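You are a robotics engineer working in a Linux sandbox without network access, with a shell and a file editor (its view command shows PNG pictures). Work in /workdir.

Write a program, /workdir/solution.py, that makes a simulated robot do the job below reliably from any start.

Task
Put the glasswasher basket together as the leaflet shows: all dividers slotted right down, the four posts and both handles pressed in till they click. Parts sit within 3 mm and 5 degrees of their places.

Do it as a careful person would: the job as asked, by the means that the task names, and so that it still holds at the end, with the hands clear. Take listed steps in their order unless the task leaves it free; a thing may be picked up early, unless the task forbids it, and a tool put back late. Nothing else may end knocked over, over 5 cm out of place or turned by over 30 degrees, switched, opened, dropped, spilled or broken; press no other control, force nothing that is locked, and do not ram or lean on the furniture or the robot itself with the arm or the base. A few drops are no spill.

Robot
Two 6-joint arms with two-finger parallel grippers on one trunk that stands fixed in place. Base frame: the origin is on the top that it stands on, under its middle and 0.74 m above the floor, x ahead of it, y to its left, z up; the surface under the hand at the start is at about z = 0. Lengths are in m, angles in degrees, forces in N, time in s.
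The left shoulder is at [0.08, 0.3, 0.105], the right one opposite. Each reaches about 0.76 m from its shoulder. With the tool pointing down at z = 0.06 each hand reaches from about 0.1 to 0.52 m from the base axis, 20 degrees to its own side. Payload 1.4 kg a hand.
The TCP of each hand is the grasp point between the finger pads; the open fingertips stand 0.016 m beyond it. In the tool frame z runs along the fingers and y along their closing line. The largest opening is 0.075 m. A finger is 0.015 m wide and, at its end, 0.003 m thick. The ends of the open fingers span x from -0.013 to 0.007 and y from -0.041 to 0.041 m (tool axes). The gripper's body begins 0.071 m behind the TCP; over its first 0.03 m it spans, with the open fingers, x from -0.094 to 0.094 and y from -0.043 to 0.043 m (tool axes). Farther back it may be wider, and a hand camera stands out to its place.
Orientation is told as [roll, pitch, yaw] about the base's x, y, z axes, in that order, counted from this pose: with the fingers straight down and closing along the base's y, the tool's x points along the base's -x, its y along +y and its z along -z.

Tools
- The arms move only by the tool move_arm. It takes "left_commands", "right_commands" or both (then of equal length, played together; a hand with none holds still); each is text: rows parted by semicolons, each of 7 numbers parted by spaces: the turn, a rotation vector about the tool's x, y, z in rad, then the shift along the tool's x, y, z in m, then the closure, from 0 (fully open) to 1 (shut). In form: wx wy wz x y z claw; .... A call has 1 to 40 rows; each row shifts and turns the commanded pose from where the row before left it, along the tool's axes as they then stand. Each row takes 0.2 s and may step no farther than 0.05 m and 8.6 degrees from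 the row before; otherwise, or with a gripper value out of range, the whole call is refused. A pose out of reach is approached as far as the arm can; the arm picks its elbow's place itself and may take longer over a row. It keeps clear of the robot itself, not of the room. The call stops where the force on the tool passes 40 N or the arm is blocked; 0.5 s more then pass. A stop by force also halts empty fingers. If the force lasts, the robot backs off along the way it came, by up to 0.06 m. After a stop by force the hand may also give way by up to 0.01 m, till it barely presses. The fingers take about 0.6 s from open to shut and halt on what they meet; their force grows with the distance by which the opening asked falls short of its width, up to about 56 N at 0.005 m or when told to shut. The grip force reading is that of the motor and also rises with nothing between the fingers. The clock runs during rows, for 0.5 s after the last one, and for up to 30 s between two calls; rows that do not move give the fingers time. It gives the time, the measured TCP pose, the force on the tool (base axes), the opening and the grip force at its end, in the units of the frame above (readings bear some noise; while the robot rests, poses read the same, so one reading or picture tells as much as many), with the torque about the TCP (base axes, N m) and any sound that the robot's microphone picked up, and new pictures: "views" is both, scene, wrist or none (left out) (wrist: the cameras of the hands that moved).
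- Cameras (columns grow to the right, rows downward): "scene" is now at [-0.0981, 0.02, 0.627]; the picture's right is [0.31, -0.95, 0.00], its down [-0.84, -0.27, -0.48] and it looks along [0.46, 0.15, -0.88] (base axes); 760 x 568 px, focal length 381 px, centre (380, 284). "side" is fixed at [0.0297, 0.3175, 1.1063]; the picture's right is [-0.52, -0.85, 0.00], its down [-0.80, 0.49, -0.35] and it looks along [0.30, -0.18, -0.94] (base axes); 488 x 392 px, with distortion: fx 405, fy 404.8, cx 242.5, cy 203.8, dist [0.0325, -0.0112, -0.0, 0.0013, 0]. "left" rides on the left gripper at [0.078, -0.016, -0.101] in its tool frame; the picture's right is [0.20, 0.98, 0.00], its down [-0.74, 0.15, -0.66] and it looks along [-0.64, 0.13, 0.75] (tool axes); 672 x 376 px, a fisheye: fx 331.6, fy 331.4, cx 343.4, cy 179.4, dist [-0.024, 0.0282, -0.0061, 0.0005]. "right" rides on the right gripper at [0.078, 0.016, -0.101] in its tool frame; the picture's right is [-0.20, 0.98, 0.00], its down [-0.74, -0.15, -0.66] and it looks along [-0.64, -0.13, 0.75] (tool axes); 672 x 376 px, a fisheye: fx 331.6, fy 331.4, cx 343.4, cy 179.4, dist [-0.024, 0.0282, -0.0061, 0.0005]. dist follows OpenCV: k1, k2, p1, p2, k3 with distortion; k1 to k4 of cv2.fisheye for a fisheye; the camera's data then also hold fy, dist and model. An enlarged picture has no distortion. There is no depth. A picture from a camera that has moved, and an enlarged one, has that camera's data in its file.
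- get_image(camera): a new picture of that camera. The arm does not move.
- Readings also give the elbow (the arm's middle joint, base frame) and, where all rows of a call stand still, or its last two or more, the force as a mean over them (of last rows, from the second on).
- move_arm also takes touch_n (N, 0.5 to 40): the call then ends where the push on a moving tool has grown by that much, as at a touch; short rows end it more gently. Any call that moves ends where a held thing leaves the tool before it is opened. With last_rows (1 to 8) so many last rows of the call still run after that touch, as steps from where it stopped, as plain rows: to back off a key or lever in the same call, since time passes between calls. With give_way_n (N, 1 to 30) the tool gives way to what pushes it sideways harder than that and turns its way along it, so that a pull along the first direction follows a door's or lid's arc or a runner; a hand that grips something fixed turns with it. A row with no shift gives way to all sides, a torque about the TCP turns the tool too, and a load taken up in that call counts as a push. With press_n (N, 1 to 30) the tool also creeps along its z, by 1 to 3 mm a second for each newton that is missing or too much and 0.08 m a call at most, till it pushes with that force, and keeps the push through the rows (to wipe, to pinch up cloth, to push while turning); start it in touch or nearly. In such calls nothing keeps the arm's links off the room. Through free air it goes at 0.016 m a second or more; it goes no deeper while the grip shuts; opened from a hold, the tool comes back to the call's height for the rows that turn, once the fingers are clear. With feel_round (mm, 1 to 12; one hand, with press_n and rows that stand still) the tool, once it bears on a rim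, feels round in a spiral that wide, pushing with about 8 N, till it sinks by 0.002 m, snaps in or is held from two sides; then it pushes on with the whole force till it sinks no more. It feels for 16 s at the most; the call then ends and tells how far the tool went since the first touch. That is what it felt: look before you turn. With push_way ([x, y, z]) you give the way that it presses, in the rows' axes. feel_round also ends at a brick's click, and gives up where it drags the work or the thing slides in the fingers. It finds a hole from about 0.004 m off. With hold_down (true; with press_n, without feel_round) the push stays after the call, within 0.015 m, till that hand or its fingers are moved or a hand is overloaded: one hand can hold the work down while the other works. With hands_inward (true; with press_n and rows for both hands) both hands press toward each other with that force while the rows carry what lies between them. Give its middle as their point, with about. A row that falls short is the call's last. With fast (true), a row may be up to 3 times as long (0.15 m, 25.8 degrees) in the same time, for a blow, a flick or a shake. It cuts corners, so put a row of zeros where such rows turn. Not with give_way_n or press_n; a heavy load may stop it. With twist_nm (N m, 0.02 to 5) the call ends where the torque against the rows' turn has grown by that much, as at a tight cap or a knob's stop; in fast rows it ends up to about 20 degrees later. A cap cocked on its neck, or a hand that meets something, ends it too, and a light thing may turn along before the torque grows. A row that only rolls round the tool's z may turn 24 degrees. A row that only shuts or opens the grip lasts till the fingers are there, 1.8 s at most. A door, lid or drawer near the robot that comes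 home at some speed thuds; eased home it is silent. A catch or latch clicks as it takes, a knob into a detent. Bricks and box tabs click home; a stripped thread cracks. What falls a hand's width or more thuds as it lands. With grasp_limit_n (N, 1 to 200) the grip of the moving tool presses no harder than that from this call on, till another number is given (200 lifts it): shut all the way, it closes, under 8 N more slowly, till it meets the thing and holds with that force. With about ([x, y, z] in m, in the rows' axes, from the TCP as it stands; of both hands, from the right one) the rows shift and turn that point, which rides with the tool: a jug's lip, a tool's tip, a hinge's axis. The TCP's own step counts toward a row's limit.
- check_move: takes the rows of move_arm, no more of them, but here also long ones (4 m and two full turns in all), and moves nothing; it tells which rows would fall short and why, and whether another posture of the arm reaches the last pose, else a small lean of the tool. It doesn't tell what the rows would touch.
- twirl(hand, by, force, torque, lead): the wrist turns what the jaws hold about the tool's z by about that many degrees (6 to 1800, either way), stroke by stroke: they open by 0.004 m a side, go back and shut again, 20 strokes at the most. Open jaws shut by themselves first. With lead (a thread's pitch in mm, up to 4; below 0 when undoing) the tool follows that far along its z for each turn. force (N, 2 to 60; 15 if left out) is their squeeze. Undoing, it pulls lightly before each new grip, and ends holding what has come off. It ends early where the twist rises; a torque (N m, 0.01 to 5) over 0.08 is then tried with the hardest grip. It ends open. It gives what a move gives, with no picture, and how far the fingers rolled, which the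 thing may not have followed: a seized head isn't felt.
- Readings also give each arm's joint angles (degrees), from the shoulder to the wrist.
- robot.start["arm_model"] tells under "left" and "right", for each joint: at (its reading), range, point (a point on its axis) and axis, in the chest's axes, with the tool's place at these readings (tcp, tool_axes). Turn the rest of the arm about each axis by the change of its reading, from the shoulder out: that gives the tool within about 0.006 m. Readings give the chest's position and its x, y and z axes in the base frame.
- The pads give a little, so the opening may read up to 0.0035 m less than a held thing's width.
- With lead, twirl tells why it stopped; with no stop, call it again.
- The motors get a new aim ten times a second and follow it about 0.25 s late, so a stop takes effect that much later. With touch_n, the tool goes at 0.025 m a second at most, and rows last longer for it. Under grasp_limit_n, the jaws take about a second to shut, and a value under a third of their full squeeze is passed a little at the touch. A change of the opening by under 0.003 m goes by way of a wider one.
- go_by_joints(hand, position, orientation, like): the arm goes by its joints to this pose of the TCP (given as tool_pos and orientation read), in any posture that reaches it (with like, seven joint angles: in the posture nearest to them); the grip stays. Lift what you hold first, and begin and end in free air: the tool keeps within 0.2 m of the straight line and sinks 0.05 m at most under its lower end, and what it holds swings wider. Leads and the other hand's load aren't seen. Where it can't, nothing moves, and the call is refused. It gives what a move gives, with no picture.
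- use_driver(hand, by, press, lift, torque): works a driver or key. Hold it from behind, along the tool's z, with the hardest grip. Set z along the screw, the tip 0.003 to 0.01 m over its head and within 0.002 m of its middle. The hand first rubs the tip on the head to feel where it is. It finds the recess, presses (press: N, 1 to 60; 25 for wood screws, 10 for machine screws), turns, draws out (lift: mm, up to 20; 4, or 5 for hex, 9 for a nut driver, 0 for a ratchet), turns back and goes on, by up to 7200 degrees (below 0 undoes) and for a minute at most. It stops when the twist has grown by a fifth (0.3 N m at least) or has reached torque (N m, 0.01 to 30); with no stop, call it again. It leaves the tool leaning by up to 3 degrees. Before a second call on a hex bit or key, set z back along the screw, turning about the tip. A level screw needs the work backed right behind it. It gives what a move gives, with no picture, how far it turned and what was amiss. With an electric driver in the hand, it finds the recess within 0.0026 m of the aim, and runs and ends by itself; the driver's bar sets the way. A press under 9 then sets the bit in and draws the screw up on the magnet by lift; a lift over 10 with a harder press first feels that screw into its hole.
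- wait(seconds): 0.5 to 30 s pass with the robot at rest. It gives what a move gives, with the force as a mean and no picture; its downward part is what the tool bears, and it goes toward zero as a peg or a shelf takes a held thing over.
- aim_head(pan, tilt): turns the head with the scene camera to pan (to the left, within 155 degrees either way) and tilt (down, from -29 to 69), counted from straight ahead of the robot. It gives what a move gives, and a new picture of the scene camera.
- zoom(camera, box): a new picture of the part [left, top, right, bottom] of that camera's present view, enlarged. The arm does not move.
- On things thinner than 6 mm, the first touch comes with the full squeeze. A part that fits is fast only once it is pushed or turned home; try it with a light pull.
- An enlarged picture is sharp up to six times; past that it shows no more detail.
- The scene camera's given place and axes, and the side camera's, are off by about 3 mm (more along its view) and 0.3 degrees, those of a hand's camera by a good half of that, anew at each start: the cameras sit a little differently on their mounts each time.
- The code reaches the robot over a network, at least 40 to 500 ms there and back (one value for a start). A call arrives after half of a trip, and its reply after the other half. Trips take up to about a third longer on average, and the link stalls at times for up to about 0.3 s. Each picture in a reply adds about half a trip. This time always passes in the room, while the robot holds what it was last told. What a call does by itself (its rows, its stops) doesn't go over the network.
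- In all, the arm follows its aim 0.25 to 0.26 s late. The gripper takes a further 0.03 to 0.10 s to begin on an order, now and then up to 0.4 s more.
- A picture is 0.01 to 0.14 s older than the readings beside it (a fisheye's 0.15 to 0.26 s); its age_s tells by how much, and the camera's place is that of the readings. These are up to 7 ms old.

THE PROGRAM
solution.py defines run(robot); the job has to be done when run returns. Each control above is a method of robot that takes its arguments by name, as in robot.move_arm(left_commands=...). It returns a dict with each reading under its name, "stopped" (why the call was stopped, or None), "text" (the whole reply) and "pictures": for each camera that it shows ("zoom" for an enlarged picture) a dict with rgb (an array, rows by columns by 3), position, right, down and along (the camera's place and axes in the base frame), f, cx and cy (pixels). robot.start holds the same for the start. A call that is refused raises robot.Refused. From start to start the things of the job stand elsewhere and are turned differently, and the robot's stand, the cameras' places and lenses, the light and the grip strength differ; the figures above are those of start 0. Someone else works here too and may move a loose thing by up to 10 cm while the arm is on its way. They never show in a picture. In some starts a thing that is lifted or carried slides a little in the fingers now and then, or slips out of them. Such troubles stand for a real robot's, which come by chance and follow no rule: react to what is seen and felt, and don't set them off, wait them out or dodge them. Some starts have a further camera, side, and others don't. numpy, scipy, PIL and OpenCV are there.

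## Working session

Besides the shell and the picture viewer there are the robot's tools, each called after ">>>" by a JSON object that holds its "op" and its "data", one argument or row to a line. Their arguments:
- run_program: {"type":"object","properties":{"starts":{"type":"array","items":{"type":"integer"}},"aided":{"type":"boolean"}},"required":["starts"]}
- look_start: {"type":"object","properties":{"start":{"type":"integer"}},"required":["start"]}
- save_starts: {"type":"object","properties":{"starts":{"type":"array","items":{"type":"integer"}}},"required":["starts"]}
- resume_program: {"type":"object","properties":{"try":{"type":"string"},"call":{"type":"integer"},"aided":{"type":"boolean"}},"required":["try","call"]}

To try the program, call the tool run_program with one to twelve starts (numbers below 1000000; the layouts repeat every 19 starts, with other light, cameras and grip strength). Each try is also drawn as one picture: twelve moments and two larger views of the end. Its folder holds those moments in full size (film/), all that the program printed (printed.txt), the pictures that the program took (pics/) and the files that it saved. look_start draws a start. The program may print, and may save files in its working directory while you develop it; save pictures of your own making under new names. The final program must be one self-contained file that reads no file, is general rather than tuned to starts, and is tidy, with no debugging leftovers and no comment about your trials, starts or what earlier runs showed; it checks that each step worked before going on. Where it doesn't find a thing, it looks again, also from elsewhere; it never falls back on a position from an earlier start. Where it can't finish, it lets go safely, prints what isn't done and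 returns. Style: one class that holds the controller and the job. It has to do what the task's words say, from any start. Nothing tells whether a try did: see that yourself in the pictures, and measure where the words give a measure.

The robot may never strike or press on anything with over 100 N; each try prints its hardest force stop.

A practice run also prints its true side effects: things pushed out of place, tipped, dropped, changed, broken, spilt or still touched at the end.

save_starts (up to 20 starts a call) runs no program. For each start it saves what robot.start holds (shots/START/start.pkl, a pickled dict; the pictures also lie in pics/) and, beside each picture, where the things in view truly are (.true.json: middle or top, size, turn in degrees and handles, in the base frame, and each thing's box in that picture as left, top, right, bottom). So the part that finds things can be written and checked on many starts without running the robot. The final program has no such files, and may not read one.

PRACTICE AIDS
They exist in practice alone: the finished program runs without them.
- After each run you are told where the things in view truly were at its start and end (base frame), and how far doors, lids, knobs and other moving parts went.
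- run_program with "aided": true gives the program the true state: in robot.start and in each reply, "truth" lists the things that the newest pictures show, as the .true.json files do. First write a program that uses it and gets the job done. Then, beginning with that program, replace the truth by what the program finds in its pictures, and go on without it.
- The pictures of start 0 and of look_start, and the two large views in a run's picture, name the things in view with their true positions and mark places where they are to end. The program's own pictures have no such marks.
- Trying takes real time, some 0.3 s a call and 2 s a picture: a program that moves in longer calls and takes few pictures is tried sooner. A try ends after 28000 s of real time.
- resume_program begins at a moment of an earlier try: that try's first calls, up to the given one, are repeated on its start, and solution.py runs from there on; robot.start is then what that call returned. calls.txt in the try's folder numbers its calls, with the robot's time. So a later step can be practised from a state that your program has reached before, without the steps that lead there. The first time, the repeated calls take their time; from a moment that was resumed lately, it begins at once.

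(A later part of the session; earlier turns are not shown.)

>>> {"op": "run_program", "data": {
  "starts": [11414,5754,111,11403,11400,11407,11411,11417],
  "aided": true
}}

```text
start 11414: the program ran to its end; ended at 85 s after 52 calls; force stops 0; side effects: none; picture: runs/032_start11414/film.png
truly, at the start (base frame, m): glasswasher basket middle [0.286, 0.005, 0.036], turned -91.0 degrees; long divider middle [0.356, 0.348, 0.034], turned -4.0 degrees; long divider middle [0.352, 0.298, 0.034], turned -4.0 degrees; cross divider middle [0.326, -0.274, 0.034], turned -94.0 degrees; cross divider middle [0.323, -0.319, 0.034], turned -94.0 degrees; cross divider middle [0.32, -0.364, 0.034], turned -94.0 degrees; cross divider middle [0.318, -0.409, 0.034], turned -94.0 degrees; stacking post middle [0.509, -0.285, 0.052], turned -94.0 degrees; stacking post middle [0.506, -0.33, 0.052], turned -94.0 degrees; stacking post middle [0.503, -0.375, 0.052], turned -94.0 degrees; stacking post middle [0.5, -0.42, 0.052], turned -94.0 degrees; basket handle middle [0.277, 0.424, 0.039], turned -94.0 degrees; basket handle middle [0.446, 0.411, 0.039], turned -94.0 degrees; basket handle pan middle [0.357, 0.363, 0.012], turned -94.0 degrees; basket post pan middle [0.365, -0.344, 0.012], turned -94.0 degrees; glasswasher basket leaflet middle [0.609, 0.009, 0.133], turned -89.0 degrees
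truly, at the end (base frame, m): glasswasher basket middle [0.286, 0.005, 0.036], turned -91.0 degrees; long divider middle [0.356, 0.348, 0.034], turned -4.0 degrees; long divider middle [0.352, 0.298, 0.034], turned -4.0 degrees; cross divider middle [0.326, -0.274, 0.034], turned -94.0 degrees; cross divider middle [0.323, -0.319, 0.034], turned -94.0 degrees; cross divider middle [0.32, -0.364, 0.034], turned -94.0 degrees; cross divider middle [0.318, -0.409, 0.034], turned -94.0 degrees; stacking post middle [0.509, -0.285, 0.052], turned -94.0 degrees; stacking post middle [0.506, -0.33, 0.052], turned -94.0 degrees; stacking post middle [0.503, -0.375, 0.052], turned -94.0 degrees; stacking post middle [0.5, -0.42, 0.052], turned -94.0 degrees; basket handle middle [0.277, 0.424, 0.039], turned -94.0 degrees; basket handle middle [0.446, 0.411, 0.039], turned -94.0 degrees
seated 0

start 5754: the program ran to its end; ended at 64 s after 44 calls; force stops 0; side effects: none; picture: runs/032_start5754/film.png
truly, at the start (base frame, m): glasswasher basket middle [0.355, 0.132, 0.036], turned -142.0 degrees; long divider middle [0.643, 0.336, 0.034], turned -37.0 degrees; long divider middle [0.613, 0.296, 0.034], turned -37.0 degrees; cross divider middle [0.205, -0.097, 0.034], turned -139.0 degrees; cross divider middle [0.171, -0.126, 0.034], turned -139.0 degrees; cross divider middle [0.136, -0.155, 0.034], turned -139.0 degrees; cross divider middle [0.102, -0.185, 0.034], turned -139.0 degrees; stacking post middle [0.324, -0.236, 0.052], turned -139.0 degrees; stacking post middle [0.289, -0.265, 0.052], turned -139.0 degrees; stacking post middle [0.255, -0.294, 0.052], turned -139.0 degrees; stacking post middle [0.221, -0.324, 0.052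], turned -139.0 degrees; basket handle middle [0.617, 0.443, 0.039], turned -127.0 degrees; basket handle middle [0.753, 0.341, 0.039], turned -127.0 degrees; basket post pan middle [0.181, -0.173, 0.012], turned -139.0 degrees; basket handle pan middle [0.652, 0.348, 0.012], turned -127.0 degrees; glasswasher basket leaflet middle [0.586, -0.09, 0.133], turned -134.0 degrees
truly, at the end (base frame, m): glasswasher basket middle [0.355, 0.132, 0.036], turned -142.0 degrees; long divider middle [0.643, 0.336, 0.034], turned -37.0 degrees; long divider middle [0.613, 0.296, 0.034], turned -37.0 degrees; cross divider middle [0.205, -0.097, 0.034], turned -139.0 degrees; cross divider middle [0.171, -0.126, 0.034], turned -139.0 degrees; cross divider middle [0.136, -0.155, 0.034], turned -139.0 degrees; cross divider middle [0.102, -0.185, 0.034], turned -139.0 degrees; stacking post middle [0.324, -0.236, 0.052], turned -139.0 degrees; stacking post middle [0.289, -0.265, 0.052], turned -139.0 degrees; stacking post middle [0.255, -0.294, 0.052], turned -139.0 degrees; stacking post middle [0.221, -0.324, 0.052], turned -139.0 degrees; basket handle middle [0.617, 0.443, 0.039], turned -127.0 degrees; basket handle middle [0.753, 0.341, 0.039], turned -127.0 degrees
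seated 0

start 111: the program ran to its end; ended at 67 s after 44 calls; force stops 0; side effects: none; picture: runs/032_start111/film.png
truly, at the start (base frame, m): glasswasher basket middle [0.355, 0.132, 0.036], turned -142.0 degrees; long divider middle [0.643, 0.336, 0.034], turned -37.0 degrees; long divider middle [0.613, 0.296, 0.034], turned -37.0 degrees; cross divider middle [0.205, -0.097, 0.034], turned -139.0 degrees; cross divider middle [0.171, -0.126, 0.034], turned -139.0 degrees; cross divider middle [0.136, -0.155, 0.034], turned -139.0 degrees; cross divider middle [0.102, -0.185, 0.034], turned -139.0 degrees; stacking post middle [0.324, -0.236, 0.052], turned -139.0 degrees; stacking post middle [0.289, -0.265, 0.052], turned -139.0 degrees; stacking post middle [0.255, -0.294, 0.052], turned -139.0 degrees; stacking post middle [0.221, -0.324, 0.052], turned -139.0 degrees; basket handle middle [0.617, 0.443, 0.039], turned -127.0 degrees; basket handle middle [0.753, 0.341, 0.039], turned -127.0 degrees; basket post pan middle [0.181, -0.173, 0.012], turned -139.0 degrees; basket handle pan middle [0.652, 0.348, 0.012], turned -127.0 degrees; glasswasher basket leaflet middle [0.586, -0.09, 0.133], turned -134.0 degrees
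truly, at the end (base frame, m): glasswasher basket middle [0.355, 0.132, 0.036], turned -142.0 degrees; long divider middle [0.643, 0.336, 0.034], turned -37.0 degrees; long divider middle [0.613, 0.296, 0.034], turned -37.0 degrees; cross divider middle [0.205, -0.097, 0.034], turned -139.0 degrees; cross divider middle [0.171, -0.126, 0.034], turned -139.0 degrees; cross divider middle [0.136, -0.155, 0.034], turned -139.0 degrees; cross divider middle [0.102, -0.185, 0.034], turned -139.0 degrees; stacking post middle [0.324, -0.236, 0.052], turned -139.0 degrees; stacking post middle [0.289, -0.265, 0.052], turned -139.0 degrees; stacking post middle [0.255, -0.294, 0.052], turned -139.0 degrees; stacking post middle [0.221, -0.324, 0.052], turned -139.0 degrees; basket handle middle [0.617, 0.443, 0.039], turned -127.0 degrees; basket handle middle [0.753, 0.341, 0.039], turned -127.0 degrees
seated 0

start 11403: the program ran to its end; ended at 68 s after 48 calls; force stops 0; side effects: none; picture: runs/032_start11403/film.png
truly, at the start (base frame, m): glasswasher basket middle [0.283, -0.006, 0.036], turned 171.0 degrees; long divider middle [0.355, 0.334, 0.034], turned -3.0 degrees; long divider middle [0.352, 0.284, 0.034], turned -3.0 degrees; cross divider middle [0.362, -0.273, 0.034], turned -95.0 degrees; cross divider middle [0.358, -0.318, 0.034], turned -95.0 degrees; cross divider middle [0.354, -0.363, 0.034], turned -95.0 degrees; cross divider middle [0.351, -0.408, 0.034], turned -95.0 degrees; stacking post middle [0.544, -0.288, 0.052], turned -95.0 degrees; stacking post middle [0.54, -0.333, 0.052], turned -95.0 degrees; stacking post middle [0.537, -0.378, 0.052], turned -95.0 degrees; stacking post middle [0.533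, -0.422, 0.052], turned -95.0 degrees; basket handle middle [0.273, 0.408, 0.039], turned -93.0 degrees; basket handle middle [0.443, 0.4, 0.039], turned -93.0 degrees; basket handle pan middle [0.355, 0.349, 0.012], turned -93.0 degrees; basket post pan middle [0.399, -0.344, 0.012], turned -95.0 degrees; glasswasher basket leaflet middle [0.616, 0.002, 0.133], turned -92.0 degrees
truly, at the end (base frame, m): glasswasher basket middle [0.283, -0.006, 0.036], turned 171.0 degrees; long divider middle [0.355, 0.334, 0.034], turned -3.0 degrees; long divider middle [0.352, 0.284, 0.034], turned -3.0 degrees; cross divider middle [0.362, -0.273, 0.034], turned -95.0 degrees; cross divider middle [0.358, -0.318, 0.034], turned -95.0 degrees; cross divider middle [0.354, -0.363, 0.034], turned -95.0 degrees; cross divider middle [0.351, -0.408, 0.034], turned -95.0 degrees; stacking post middle [0.544, -0.288, 0.052], turned -95.0 degrees; stacking post middle [0.54, -0.333, 0.052], turned -95.0 degrees; stacking post middle [0.537, -0.378, 0.052], turned -95.0 degrees; stacking post middle [0.533, -0.422, 0.052], turned -95.0 degrees; basket handle middle [0.273, 0.408, 0.039], turned -93.0 degrees; basket handle middle [0.443, 0.4, 0.039], turned -93.0 degrees
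seated 0

start 11400: the program ran to its end; ended at 54 s after 34 calls; force stops 0; side effects: none; picture: runs/032_start11400/film.png
truly, at the start (base frame, m): glasswasher basket middle [0.302, 0.203, 0.036], turned -87.0 degrees; long divider middle [0.386, 0.543, 0.034], turned 10.0 degrees; long divider middle [0.395, 0.494, 0.034], turned 10.0 degrees; cross divider middle [0.318, -0.073, 0.034], turned -94.0 degrees; cross divider middle [0.315, -0.118, 0.034], turned -94.0 degrees; cross divider middle [0.312, -0.163, 0.034], turned -94.0 degrees; cross divider middle [0.309, -0.208, 0.034], turned -94.0 degrees; stacking post middle [0.501, -0.085, 0.052], turned -94.0 degrees; stacking post middle [0.498, -0.13, 0.052], turned -94.0 degrees; stacking post middle [0.495, -0.175, 0.052], turned -94.0 degrees; stacking post middle [0.492, -0.22, 0.052], turned -94.0 degrees; basket handle middle [0.291, 0.598, 0.039], turned -80.0 degrees; basket handle middle [0.459, 0.626, 0.039], turned -80.0 degrees; basket post pan middle [0.356, -0.143, 0.012], turned -94.0 degrees; glasswasher basket leaflet middle [0.605, 0.2, 0.133], turned -92.0 degrees; basket handle pan middle [0.384, 0.558, 0.012], turned -80.0 degrees
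truly, at the end (base frame, m): glasswasher basket middle [0.302, 0.203, 0.036], turned -87.0 degrees; long divider middle [0.386, 0.543, 0.034], turned 10.0 degrees; long divider middle [0.395, 0.494, 0.034], turned 10.0 degrees; cross divider middle [0.318, -0.073, 0.034], turned -94.0 degrees; cross divider middle [0.315, -0.118, 0.034], turned -94.0 degrees; cross divider middle [0.312, -0.163, 0.034], turned -94.0 degrees; cross divider middle [0.309, -0.208, 0.034], turned -94.0 degrees; stacking post middle [0.501, -0.085, 0.052], turned -94.0 degrees; stacking post middle [0.498, -0.13, 0.052], turned -94.0 degrees; stacking post middle [0.495, -0.175, 0.052], turned -94.0 degrees; stacking post middle [0.492, -0.22, 0.052], turned -94.0 degrees; basket handle middle [0.291, 0.598, 0.039], turned -80.0 degrees; basket handle middle [0.459, 0.626, 0.039], turned -80.0 degrees
seated 0

start 11407: the program ran to its end; ended at 69 s after 48 calls; force stops 0; side effects: none; picture: runs/032_start11407/film.png
truly, at the start (base frame, m): glasswasher basket middle [0.346, -0.092, 0.036], turned -90.0 degrees; long divider middle [0.394, 0.245, 0.034], turned -4.0 degrees; long divider middle [0.39, 0.195, 0.034], turned -4.0 degrees; cross divider middle [0.36, -0.374, 0.034], turned -92.0 degrees; cross divider middle [0.359, -0.419, 0.034], turned -92.0 degrees; cross divider middle [0.358, -0.464, 0.034], turned -92.0 degrees; cross divider middle [0.356, -0.509, 0.034], turned -92.0 degrees; stacking post middle [0.543, -0.379, 0.052], turned -92.0 degrees; stacking post middle [0.542, -0.424, 0.052], turned -92.0 degrees; stacking post middle [0.541, -0.469, 0.052], turned -92.0 degrees; stacking post middle [0.539, -0.514, 0.052],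 turned -92.0 degrees; basket handle middle [0.314, 0.321, 0.039], turned -94.0 degrees; basket handle middle [0.484, 0.308, 0.039], turned -94.0 degrees; basket handle pan middle [0.395, 0.26, 0.012], turned -94.0 degrees; basket post pan middle [0.401, -0.443, 0.012], turned -92.0 degrees; blue tape gun middle [0.264, 0.595, 0.029], turned 5.0 degrees
truly, at the end (base frame, m): glasswasher basket middle [0.346, -0.092, 0.036], turned -90.0 degrees; long divider middle [0.394, 0.245, 0.034], turned -4.0 degrees; long divider middle [0.39, 0.195, 0.034], turned -4.0 degrees; cross divider middle [0.36, -0.374, 0.034], turned -92.0 degrees; cross divider middle [0.359, -0.419, 0.034], turned -92.0 degrees; cross divider middle [0.358, -0.464, 0.034], turned -92.0 degrees; cross divider middle [0.356, -0.509, 0.034], turned -92.0 degrees; stacking post middle [0.543, -0.379, 0.052], turned -92.0 degrees; stacking post middle [0.542, -0.424, 0.052], turned -92.0 degrees; stacking post middle [0.541, -0.469, 0.052], turned -92.0 degrees; stacking post middle [0.539, -0.514, 0.052], turned -92.0 degrees; basket handle middle [0.314, 0.321, 0.039], turned -94.0 degrees; basket handle middle [0.484, 0.308, 0.039], turned -94.0 degrees
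seated 0

start 11411: the program ran to its end; ended at 85 s after 46 calls; force stops 0; side effects: none; picture: runs/032_start11411/film.png
truly, at the start (base frame, m): glasswasher basket middle [0.269, 0.034, 0.036], turned 6.0 degrees; long divider middle [0.363, 0.345, 0.034], turned -1.0 degrees; long divider middle [0.362, 0.295, 0.034], turned -1.0 degrees; cross divider middle [0.356, -0.277, 0.034], turned -92.0 degrees; cross divider middle [0.354, -0.322, 0.034], turned -92.0 degrees; cross divider middle [0.352, -0.367, 0.034], turned -92.0 degrees; cross divider middle [0.35, -0.412, 0.034], turned -92.0 degrees; stacking post middle [0.539, -0.285, 0.052], turned -92.0 degrees; stacking post middle [0.537, -0.33, 0.052], turned -92.0 degrees; stacking post middle [0.535, -0.375, 0.052], turned -92.0 degrees; stacking post middle [0.533, -0.42, 0.052], turned -92.0 degrees; basket handle middle [0.279, 0.416, 0.039], turned -91.0 degrees; basket handle middle [0.449, 0.414, 0.039], turned -91.0 degrees; basket handle pan middle [0.363, 0.36, 0.012], turned -91.0 degrees; basket post pan middle [0.396, -0.346, 0.012], turned -92.0 degrees; glasswasher basket leaflet middle [0.624, 0.015, 0.133], turned -91.0 degrees
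truly, at the end (base frame, m): glasswasher basket middle [0.269, 0.034, 0.036], turned 6.0 degrees; long divider middle [0.363, 0.345, 0.034], turned -1.0 degrees; long divider middle [0.362, 0.295, 0.034], turned -1.0 degrees; cross divider middle [0.356, -0.277, 0.034], turned -92.0 degrees; cross divider middle [0.354, -0.322, 0.034], turned -92.0 degrees; cross divider middle [0.352, -0.367, 0.034], turned -92.0 degrees; cross divider middle [0.35, -0.412, 0.034], turned -92.0 degrees; stacking post middle [0.539, -0.285, 0.052], turned -92.0 degrees; stacking post middle [0.537, -0.33, 0.052], turned -92.0 degrees; stacking post middle [0.535, -0.375, 0.052], turned -92.0 degrees; stacking post middle [0.533, -0.42, 0.052], turned -92.0 degrees; basket handle middle [0.279, 0.416, 0.039], turned -91.0 degrees; basket handle middle [0.449, 0.414, 0.039], turned -91.0 degrees
seated 0

start 11417: the program ran to its end; ended at 72 s after 48 calls; force stops 0; side effects: none; picture: runs/032_start11417/film.png
truly, at the start (base frame, m): glasswasher basket middle [0.287, 0.052, 0.036], turned -92.0 degrees; long divider middle [0.396, 0.392, 0.034], turned 2.0 degrees; long divider middle [0.398, 0.342, 0.034], turned 2.0 degrees; cross divider middle [0.327, -0.208, 0.034], turned -90.0 degrees; cross divider middle [0.327, -0.253, 0.034], turned -90.0 degrees; cross divider middle [0.327, -0.298, 0.034], turned -90.0 degrees; cross divider middle [0.327, -0.343, 0.034], turned -90.0 degrees; stacking post middle [0.51, -0.208, 0.052], turned -90.0 degrees; stacking post middle [0.51, -0.253, 0.052], turned -90.0 degrees; stacking post middle [0.51, -0.298, 0.052], turned -90.0 degrees; stacking post middle [0.51, -0.343, 0.052], turned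 -90.0 degrees; basket handle middle [0.309, 0.459, 0.039], turned -88.0 degrees; basket handle middle [0.479, 0.465, 0.039], turned -88.0 degrees; basket post pan middle [0.37, -0.275, 0.012], turned -90.0 degrees; basket handle pan middle [0.395, 0.407, 0.012], turned -88.0 degrees; glasswasher basket leaflet middle [0.624, 0.061, 0.133], turned -88.0 degrees
truly, at the end (base frame, m): glasswasher basket middle [0.287, 0.052, 0.036], turned -92.0 degrees; long divider middle [0.396, 0.392, 0.034], turned 2.0 degrees; long divider middle [0.398, 0.342, 0.034], turned 2.0 degrees; cross divider middle [0.327, -0.208, 0.034], turned -90.0 degrees; cross divider middle [0.327, -0.253, 0.034], turned -90.0 degrees; cross divider middle [0.327, -0.298, 0.034], turned -90.0 degrees; cross divider middle [0.327, -0.343, 0.034], turned -90.0 degrees; stacking post middle [0.51, -0.208, 0.052], turned -90.0 degrees; stacking post middle [0.51, -0.253, 0.052], turned -90.0 degrees; stacking post middle [0.51, -0.298, 0.052], turned -90.0 degrees; stacking post middle [0.51, -0.343, 0.052], turned -90.0 degrees; basket handle middle [0.309, 0.459, 0.039], turned -88.0 degrees; basket handle middle [0.479, 0.465, 0.039], turned -88.0 degrees
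seated 0
```

```bash
cd /workdir && ls runs | tail -20 && wc -l src/*.py
```

```text
031_start11400
031_start11403
031_start11404
031_start11406
031_start11407
031_start11408
031_start11410
031_start11412
031_start11413
031_start11414
031_start11417
031_start11418
032_start111
032_start11400
032_start11403
032_start11407
032_start11411
032_start11414
032_start11417
032_start5754
   73 src/a_geometry.py
  187 src/b_shapes.py
  291 src/c_vision.py
  170 src/d_arms.py
  460 src/e_job.py
  311 src/f_steps.py
 1492 total
```

```bash
cd /workdir && cat src/e_job.py
```

```text
# ---------------------------------------------------------------- the job

FULL_OPENING = .075
HOVER = .03
PAD_TORQUE = .45  # N m; under more, a part turns between the pads
RELAY_COST, IMPOSSIBLE = 5, 1000
BASKET_FIT, CONFIRMED_FIT = .6, .45  # a worse fit means that the basket has been moved
ATTEMPTS = 8


def raised(T, height):
    return pose(height * Z) @ T


def approach(tools, top):
    """Poses above these from which a hand looks at a part with this top: a safe one, then a close one."""
    back = tools @ pose(-.025 * Z)
    return [pose(np.maximum(0, top + height - back[..., 2:3, 3]) * Z) @ back for height in (.038, .02)]


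def on_table(T):
    return pose(T[:3, 3] * (1, 1, 0), turn_of(T) * Z)


def sits(kind, T, place):
    """Whether a part that was seen at T is in this place."""
    return T is not None and np.abs(apply(inv(place) @ T, kind.ends) - kind.ends).max() < .004


def penalty(shortfall):
    return np.maximum(shortfall, 0) ** 2


class BasketAssembly:
    """The controller and the job.  A step that fails raises RuntimeError."""

    def __init__(self, robot):
        self.robot, self.state = robot, robot.start
        self.pictures = dict(robot.start['pictures'])
        self.gains = {name: white_balance(picture['rgb']) for name, picture in self.pictures.items()}
        self.arms = [arm_geometry(robot.start, side) for side in ('left', 'right')]
        for arm in self.arms:
            arm.command = self.reading(arm)
            arm.mount = inv(arm.command) @ camera_pose(self.pictures[arm.side])
            arm.opening, arm.load, arm.in_step, arm.tried = FULL_OPENING, None, False, []
        self.levelling, self.heading = pose(), 0
        self.basket, self.least_fit = None, BASKET_FIT
        self.seated, self.loose = [], []
        self.snapped = False
        self.failures = (RuntimeError, ValueError, robot.Refused)
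        self.pans = [Record(pose=None, racks=racks, parts=list(stock)) for racks, stock in zip(RACKS, STOCKS)]
        self.fixtures = []

    # ------------------------------------------------------------ readings

    def ask(self, control, **arguments):
        """Calls the robot, and listens for the snap of a part going home."""
        reply = getattr(self.robot, control)(**arguments)
        self.snapped |= 'snap' in reply['text']
        return reply

    def reading(self, arm):
        angles = Rotation.from_euler('xyz', self.state[arm.side + '_orientation'], degrees=True)
        return pose(self.state[arm.side + '_tool_pos'], angles.as_rotvec()) @ HAND_DOWN

    def joints(self, arm):
        return np.radians(self.state[arm.side + '_joint angles'])[JOINTS]

    def upward_force(self, arm):
        return self.state[arm.side + '_force'][2]

    def tool(self, arm):
        return as_true(arm, self.reading(arm))

    def other(self, arm):
        return self.arms[arm is self.arms[0]]

    def eye(self):
        return apply(self.levelling, self.pictures['scene']['position'])

    def body(self, arm, bulk=1):
        hand = carried(self.tool(arm), hand_balls(arm.sign, self.state[arm.side + '_gripper_width']))
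        return np.vstack([arm.foot, link_balls(arm, self.joints(arm)) * (1, 1, 1, bulk), hand])

    def assembly(self):
        return [(BASKET, pose())] + self.seated + self.loose

    def things(self):
        """All that stands on the table, as far as it is known."""
        things = MAST + self.fixtures
        if self.basket is not None:
            things += placed(self.basket, self.assembly())
        for pan in self.pans:
            if pan.pose is not None:
                things += placed(pan.pose, [(PAN, pose())] + pan.racks + pan.parts)
        return things

    def loads(self):
        return [(arm.load.kind, self.tool(arm) @ inv(arm.load.grip)) for arm in self.arms if arm.load]

    # ------------------------------------------------------------ moving

    def play(self, arm, commands, rest=2):
        """Sends the hand through these poses, as read, or as near to them as it gets."""
        commands = list(commands) or [arm.command]
        commands = tool_at(arm, joints_for(arm, np.array(commands + commands[-1:] * rest)))
        closure = np.clip(1 - arm.opening / FULL_OPENING, 0, 1)
        for batch in np.split(commands, range(40, len(commands), 40)):
            starts = [arm.command, *batch[:-1]]
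            steps = inv(starts) @ batch
            rows = np.c_[turn_of(steps), steps[:, :3, 3], np.full(len(steps), closure)]
            text = '; '.join(' '.join(f'{value:.6f}' for value in row) for row in rows)
            self.state = self.ask('move_arm', **{arm.side + '_commands': text})
            arm.command = batch[-1]
            if self.state['stopped']:
                arm.command, arm.in_step = self.reading(arm), False
                raise RuntimeError(self.state['stopped'])
            short = re.search(r'out of reach\D*(\d+)', self.state['text'])
            if short:
                arm.command, arm.in_step = starts[int(short[1]) - 1], False
                raise RuntimeError(f'the {arm.side} arm fell short')
            if arm.load and not self.holds(arm, arm.load.kind):
                raise RuntimeError(f'the {arm.load.kind.name} has slipped out')

    def holds(self, arm, kind):
        return max(kind.thickness - .0045, .001) < self.state[arm.side + '_gripper_width'] < kind.thickness + .003

    def get_in_step(self, arm):
        """Rows count from the robot's commanded pose; this makes that pose known."""
        here = {'position': 'tool_pos', 'orientation': 'orientation', 'like': 'joint angles'}
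        reading = self.reading(arm)
        with suppress(self.robot.Refused):
            self.state = self.ask('go_by_joints', hand=arm.side, **{
                name: list(self.state[f'{arm.side}_{key}']) for name, key in here.items()})
            arm.command, arm.in_step = reading, True

    def glide(self, arm, *commands, step=.012, **options):
        way = []
        for start, end in zip((arm.command,) + commands, commands):
            way += between(start, end, step)
        self.play(arm, way, **options)

    def set_opening(self, arm, opening):
        arm.opening = opening
        self.play(arm, [], rest=4)

    def settle(self, arm, tool):
        """Brings the hand to a nearby true pose, making up for the joints' friction."""
        target = as_read(arm, tool)
        for share in (1, .9, .7, .7):
            miss = inv(self.reading(arm)) @ target
            if np.linalg.norm(miss[:3, 3]) < 1.5 * MM and np.linalg.norm(turn_of(miss)) < .8 * DEG:
                return
            self.glide(arm, arm.command @ pose(share * miss[:3, 3], share * turn_of(miss)))
            lag = np.linalg.norm((arm.command - self.reading(arm))[:3, 3])
            if lag > (.02 if self.upward_force(arm) > 7 else .035):
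                raise RuntimeError(f'the {arm.side} hand is held up')

    def route(self, arm, start, end):
        """Joint angles along a short way that keeps the hand and its load clear."""
        things, neighbour = self.things(), self.body(self.other(arm))
        own = hand_balls(arm.sign, max(arm.opening, self.state[arm.side + '_gripper_width']))
        if arm.load:
            own = np.vstack([own, carried(inv(arm.load.grip), arm.load.kind.balls)])

        def dense(corners, count):
            share = np.sin(np.linspace(0, np.pi / 2, count, endpoint=False)[:, None]) ** 2
            return np.vstack([a + share * (b - a) for a, b in zip(corners, corners[1:])] + [end])

        def judge(vias):
            q = dense([start, *vias, end], 14)
            tools, links = as_true(arm, tool_at(arm, q)), link_balls(arm, q)
            balls = np.concatenate([carried(tools, own), links[:, 7:]], 1)
            room = np.minimum(clearance(balls, things), gap(balls, neighbour) - .01)
            room = np.min([room, gap(carried(tools, own), links[:, :7]), gap(carried(tools, own), arm.foot)], 0)
            steps = np.linalg.norm(np.diff(balls[:, ::6, :3], axis=0), axis=2).max(1)
            gone = np.r_[0, steps.cumsum()]
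            wanted = np.minimum(.03, np.minimum(room[0] + .25 * gone, room[-1] + .25 * (gone[-1] - gone)))
            risk = penalty((wanted - room) / .005).max() + penalty(1 - slack(arm, q[1:-1])).max()
            return gone[-1] + risk, risk, vias

        def drawn_back(q, height):
            for _ in range(3):
                slopes = jacobian(arm, q) * np.array([1, 1, 1, .2, .2, .2])[:, None]
                slopes[:, 3] *= q[3] < arm.limits[3, 1] - 8 * DEG
                q = q + slopes.T @ np.linalg.solve(slopes @ slopes.T + 1e-4 * np.eye(6), np.r_[Z, 0 * Z]) * height / 3
            return q

        best = judge([start + (end - start) / 3, end + (start - end) / 3])
        for a, b in product((.03, .07, .12), repeat=2):
            if best[1] > .1:
                best = min(best, judge([drawn_back(start, a), drawn_back(end, b)]), key=lambda way: way[0])
        random = np.random.default_rng(0)
        for attempt in range(250):
            if best[1] < .1 + attempt / 200:
                break
            change = random.normal(size=(2, 6)) * random.choice([3, 8, 20]) * DEG * (random.random((2, 6)) < .5)
            best = min(best, judge(best[2] + change), key=lambda way: way[0])
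        if best[1] > 25:
            raise RuntimeError(f'no clear way for the {arm.side} arm')
        return dense([start, *best[2], end], 60)

    def travel(self, arm, tool):
        """Takes the hand through free air to a true pose."""
        if not arm.in_step:
            self.get_in_step(arm)
        target = as_read(arm, tool)
        end = joints_for(arm, target)
        if np.linalg.norm((tool_at(arm, end) - target)[:3, 3]) > .015:
            raise RuntimeError(f'the {arm.side} arm does not reach there')
        way = tool_at(arm, self.route(arm, self.joints(arm), end))
        steps = inv(way[:-1]) @ way[1:]
        length = np.r_[0, np.maximum(np.linalg.norm(steps[:, :3, 3], axis=1) / .03,
                                     np.linalg.norm(turn_of(steps), axis=1) / (6 * DEG)).cumsum()]
        rows = np.arange(int(length[-1]) + 4)
        pace = np.minimum(1, (np.minimum(rows, rows[::-1]) + 1) / 4).cumsum()
        marks = np.searchsorted(length, pace[:-1] / pace[-1] * length[-1])
        self.glide(arm, *way[marks], target, step=.045)

    def park(self, arm):
        """Takes the arm out of the head camera's sight of the work."""
        place = arm.points[0] * (1, 1, 0) + (.24, .02 * arm.sign, .46)
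        if np.linalg.norm(self.tool(arm)[:3, 3] - place) > .03:
            self.travel(arm, pose(place, -80 * DEG * Y) @ HAND_DOWN)

    # ------------------------------------------------------------ looking

    def aim_head(self, heading):
        before = camera_pose(self.pictures['scene'])
        self.state = self.ask('aim_head', pan=float(heading), tilt=55)
        self.pictures['scene'] = self.state['pictures']['scene']
        turn = camera_pose(self.pictures['scene']) @ inv(before)
        self.levelling, self.heading = turn @ self.levelling @ inv(turn), heading

    def look_round(self, find, name):
        """Calls find with the head turned this way and that till it gives something."""
        for heading in (self.heading, self.heading, 45, -45, 0):
            self.aim_head(heading)
            found = find()
            if found is not None:
                return found
        raise RuntimeError(name + ' is not in sight')

    def view(self, camera, picture, correction):
        image = cv2.GaussianBlur(picture['rgb'].astype(np.float32) * self.gains[camera], (0, 0), .8)
        return Record(image=image, pose=correction @ camera_pose(picture), focal=picture['f'],
                      centre=np.array([picture['cx'], picture['cy']]), things=[],
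                      balls=np.vstack([self.body(arm, 1.4 if camera == 'scene' else 1) for arm in self.arms]))

    def scene_view(self, points=None):
        """The head camera's picture, enlarged round these points."""
        whole = self.view('scene', self.pictures['scene'], self.levelling)
        size = np.array(whole.image.shape[1::-1])
        pixels = np.array([0 * size, size]) if points is None else project(whole, points)[0]
        half = size / 2 * np.clip(((np.ptp(pixels, axis=0) + 24) / size).max(), 1 / 6, 1)
        middle = np.clip((pixels.min(0) + pixels.max(0)) / 2, half, size - half)
        box = [int(value) for value in (*(middle - half), *(middle + half))]
        return self.view('scene', self.ask('zoom', camera='scene', box=box)['pictures']['zoom'], self.levelling)

    def wrist_view(self, arm):
        height, width = self.pictures[arm.side]['rgb'].shape[:2]
        box = [int(.14 * width), 0, int(.86 * width), int(.7 * height)]
        picture = self.ask('zoom', camera=arm.side, box=box)['pictures']['zoom']
        return self.view(arm.side, picture, self.tool(arm) @ inv(self.reading(arm)))

    def hand_doubt(self, arm, turn, shift):
        """The doubt about the hand's pose that the arm's errors leave, and so much more."""
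        slopes = error_slopes(arm, self.reading(arm))
        return doubt(self.tool(arm), turn, shift, slopes @ arm.spread @ slopes.T)

    def learn_hand(self, arm, tool):
        """Brings the arm's errors in line with this true pose of the hand, as a Kalman filter does."""
        slopes, miss = error_slopes(arm, self.reading(arm)), inv(self.tool(arm)) @ tool
        gain = arm.spread @ slopes.T @ inv(slopes @ arm.spread @ slopes.T)
        arm.errors = arm.errors + gain @ np.r_[turn_of(miss), miss[:3, 3]]
        arm.spread = arm.spread - gain @ slopes @ arm.spread + DRIFT * np.eye(15)

    def locate_hand(self, arm, group, where, things=(), least=.5):
        """Learns where the hand truly is from its camera's view of a group with a known pose."""
        view = self.wrist_view(arm)
        view.things = list(things)
        result = solve([(group, where, view, [-1])], [self.hand_doubt(arm, 1.5, 6)], tries=8)
        if result.quality < least:
            raise RuntimeError(f'the camera of the {arm.side} hand does not show what it should')
        self.learn_hand(arm, result.moves[0] @ self.tool(arm))

    def search_basket(self):
        """Searches all that the head camera sees for the basket."""
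        for guess in search([(BASKET, pose())], self.scene_view()):
            if self.basket is not None and dot(guess[:3, 0], self.basket[:3, 0]) < 0:
                guess = guess @ flat(0, 0, 0, 180)
            view = self.scene_view(apply(guess, corners_of([(BASKET, pose())])))
            view.things = self.loads()
            result = fit(self.assembly(), view, guess, (.4, .4, 2), 8)
            if result.quality > .5:
                return result.pose
        return None

    def find_basket(self):
        """Finds the basket, faces it and corrects the head camera's pose by it."""
        seen = self.look_round(self.search_basket, 'the basket')
        self.heading = .7 * np.arctan2(seen[1, 3], seen[0, 3]) / DEG
        self.level_camera(self.look_round(self.search_basket, 'the basket'))

    def level_camera(self, seen):
        """Corrects the head camera's pose so that the basket stands flat on the table."""
        eye = self.eye()
        upright = pose(turn=np.cross(seen[:3, 2], Z))
        ray = upright[:3, :3] @ (seen[:3, 3] - eye)
        self.basket = upright @ seen
        self.basket[:3, 3] = eye - ray * eye[2] / ray[2]
        self.levelling = self.basket @ inv(seen) @ self.levelling

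    def check_basket(self, view):
        """Follows the basket in a scene view; gives its fit near its last place."""
        view.things = self.loads()
        result = fit(self.assembly(), view, on_table(self.basket), (.15, .15, 1), (4, 4, .5), enough=.65)
        if result.quality > .6:
            self.basket = result.pose
        return result

    def basket_view(self, parts=()):
        return self.scene_view(corners_of(placed(self.basket, [(BASKET, pose()), *parts])))

    def follow_basket(self, parts=()):
        """A view of the basket and these parts; if the basket has been moved, it is searched for."""
        view = self.basket_view(parts)
        if self.check_basket(view).quality > .7:
            return view
        self.find_basket()
        return self.basket_view(parts)

    def measure_pan(self, pan, guess):
        """Measures where a pan near this pose and the parts in it stand."""
        group, others = pan.racks + pan.parts, placed(self.basket, self.assembly()) + self.loads()
        view = self.scene_view(apply(guess, corners_of(group)))
        view.things = others
        result = fit(group, view, guess, (.3, .3, 2), (6, 6, 1.5))
        if result.quality < .55:
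            return None
        pan.pose = on_table(result.pose)
        for index, (kind, local) in enumerate(pan.parts):
            view.things = others + placed(result.pose, pan.racks + pan.parts[:index] + pan.parts[index + 1:])
            own = fit([(kind, pose())], view, result.pose @ local, .1, (.2 if kind.pins else 4, .2, .2), enough=.6)
            if own.quality > .55:
                pan.parts[index] = kind, inv(result.pose) @ own.pose
        return pan

    def search_pan(self, pan):
        view = self.scene_view()
        view.things = placed(self.basket, self.assembly()) + self.loads()
        guesses = search(pan.racks + pan.parts, view)
        return next((pan for guess in guesses if self.measure_pan(pan, guess)), None)

    def find_pan(self, pan):
        if pan.pose is None or not self.measure_pan(pan, pan.pose):
            ahead = self.heading
            self.look_round(lambda: self.search_pan(pan), 'a pan')
            self.aim_head(ahead)

    def sight_load(self, arm):
        """Measures the hand and the part in it against the basket; gives the part's pose.
        The part stays between the pads, but its weight may have drawn it down or turned it."""
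        load, tool = arm.load, self.tool(arm)
        guess, held = tool @ inv(load.first_grip), [(load.kind, pose())]
        nearby = self.basket @ pose(np.clip(apply(inv(self.basket), guess[:3, 3]), -.1, .1) * (1, 1, 0) + .07 * Z)
        scene = self.scene_view(np.vstack([corners_of(placed(tool @ inv(load.grip), held)),
                                           apply(nearby, np.array(rectangle(0, 0, .1, .06)) @ [X, Y])]))
        from_above = self.check_basket(scene)
        wrist = self.wrist_view(arm)
        beyond = Record(**{**vars(wrist), 'things': self.loads()})
        scene.things = wrist.things = placed(self.basket, self.assembly())
        sightings = [(held, guess, scene, (1, 1)), (held, guess, wrist, (0, 1)),
                     (self.assembly(), self.basket, beyond, (-1, 0))]
        pads = guess @ pose(load.first_grip[:3, 3])
        play, start = doubt(pads, load.kind.play, (.7, 1, 7)), np.outer((0, 1), load.slide)
        result = solve(sightings, [self.hand_doubt(arm, 1, 4), play], start=start)
        if result.quality < .7:
            wider = solve(sightings, [self.hand_doubt(arm, 2.5, 10), play], tries=8, start=start)
            result = wider if wider.quality > result.quality + .05 else result
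        in_place = np.average([from_above.quality, result.shares[2]],
                              weights=[*from_above.evidence, result.evidence[2]])
        if result.quality < .42 or in_place < self.least_fit:
            raise RuntimeError(f'the {load.kind.name} and the basket are not seen as they should be')
        load.slide = result.state[1]
        self.learn_hand(arm, result.moves[0] @ tool)
        load.grip = inv(result.pose) @ result.moves[0] @ tool
        return result.pose

    # ------------------------------------------------------------ planning

    def stance_costs(self, arm, tools, opening, away, things):
        """How awkward it is for the hand to work at each pose and to pass the poses away from it."""
        shape, tools = tools.shape[:-2], tools.reshape(-1, 4, 4)
        costs = np.full(len(tools), np.inf)
        stations = np.stack([tools, *away(tools)], 1)
        targets = as_read(arm, stations)
        q = joints_for(arm, targets)
        short = np.linalg.norm((tool_at(arm, q) - targets) * (.2, .2, .2, 1), axis=(2, 3))
        room = (slack(arm, q) - short / MM).min(1)
        able = room > -9
        if able.any():
            other, links = self.other(arm), link_balls(arm, q[able])
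            hand, believed = (carried(T[able], hand_balls(arm.sign, opening)) for T in (stations, targets))
            guarded = np.vstack([arm.foot, other.foot, link_balls(other, self.joints(other), truly=False)])
            balls = np.concatenate([hand, links[..., 7:, :]], 2)
            own = np.min([gap(hand, links[..., :7, :]), gap(believed, guarded), gap(balls, self.body(other))], 0)
            free = np.minimum(clearance(balls, things), own - .004).min(1)
            costs[able] = np.where(free > -3 * MM, penalty((12 - room[able]) / 3)
                                   + penalty((12 - free / MM) / 5) + penalty(2.5 - free / MM), np.inf)
        return costs.reshape(shape)

    def fitting_costs(self, arm, kind, place, grips):
        """For each grip, the least cost of fitting the part, and the pose that it then has."""
        goals = self.basket @ place @ kind.turns
        tools = goals[:, None] @ grips
        costs = self.stance_costs(arm, tools, kind.thickness + .012,
                                  lambda T: [raised(T, kind.entry + HOVER)], self.things() + [(kind, goals[0])])
        hand, eye = hand_balls(arm.sign, kind.thickness), self.eye()
        for i, j in np.argwhere(np.isfinite(costs)):
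            tool = raised(tools[i, j], kind.entry)
            balls = np.vstack([carried(tool, hand), link_balls(arm, joints_for(arm, tool))])
            costs[i, j] += 4 * hidden(apply(raised(goals[i], kind.entry), kind.spots), eye, balls=balls).mean()
        tilt = np.arccos(np.clip(-grips[:, 2, 2], -1, 1)) / DEG
        depth = corners_of([(kind, pose())])[:, 2].max() - grips[:, 2, 3]
        costs += (grips[:, 0, 3] / .04) ** 2 + ((tilt - 20) / 25) ** 2 + penalty((.018 - depth) / .007)
        return costs.min(0), goals[costs.argmin(0)]

    def taking_costs(self, arm, kind, where):
        """For each grip, the least cost of taking the part from there, and the hand's pose for it."""
        top = corners_of([(kind, where)])[:, 2].max()
        tools = where @ kind.turns[:, None] @ kind.grips
        costs = self.stance_costs(arm, tools, kind.thickness + .016, lambda T: approach(T, top),
                                  self.things() + [(kind, where)])
        for failed in arm.tried:
            costs += 10 * np.exp(-np.sum(((tools - failed) * (5, 5, 5, 40)) ** 2, (-1, -2)))
        return costs.min(0) + (kind.grips[:, 0, 3] / .1) ** 2, where @ kind.turns[costs.argmin(0)]

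    def plan(self, kind, sources, places, first=None):
        """Shares the places out among the parts and plans the hardest move, or that of the first part.
        If no arm does well both at a part and at its place, the part is first stood in another place."""
        def table(costs, poses):
            return np.array([[costs(arm, T)[0] for arm in self.arms] for T in poses])

        put = table(lambda arm, place: self.fitting_costs(arm, kind, place, kind.grips), places)
        take = table(lambda arm, T: self.taking_costs(arm, kind, T), sources + [self.basket @ T for T in places])
        moves = np.minimum(take[:, None] + put, IMPOSSIBLE)
        direct, onward = np.split(moves.min((2, 3)), [len(sources)])
        ways = direct[..., None] + np.where(np.eye(len(places)), 0, RELAY_COST + onward)
        costs = ways.min(1)
        source, goal = max(zip(*linear_sum_assignment(costs)),
                           key=lambda pair: (pair[0] == first, costs[pair] % IMPOSSIBLE))
        if costs[source, goal] >= IMPOSSIBLE:
            raise RuntimeError(f'no way to bring a {kind.name} to its place')
        place = ways[source, :, goal].argmin()
        side, grip = np.unravel_index(moves[source, place].argmin(), moves.shape[2:])
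        return Record(arm=self.arms[side], source=source, grip=kind.grips[grip], place=places[place], goal=places[goal],
                      pose=self.taking_costs(self.arms[side], kind, sources[source])[1][grip], cost=costs[source, goal])
```

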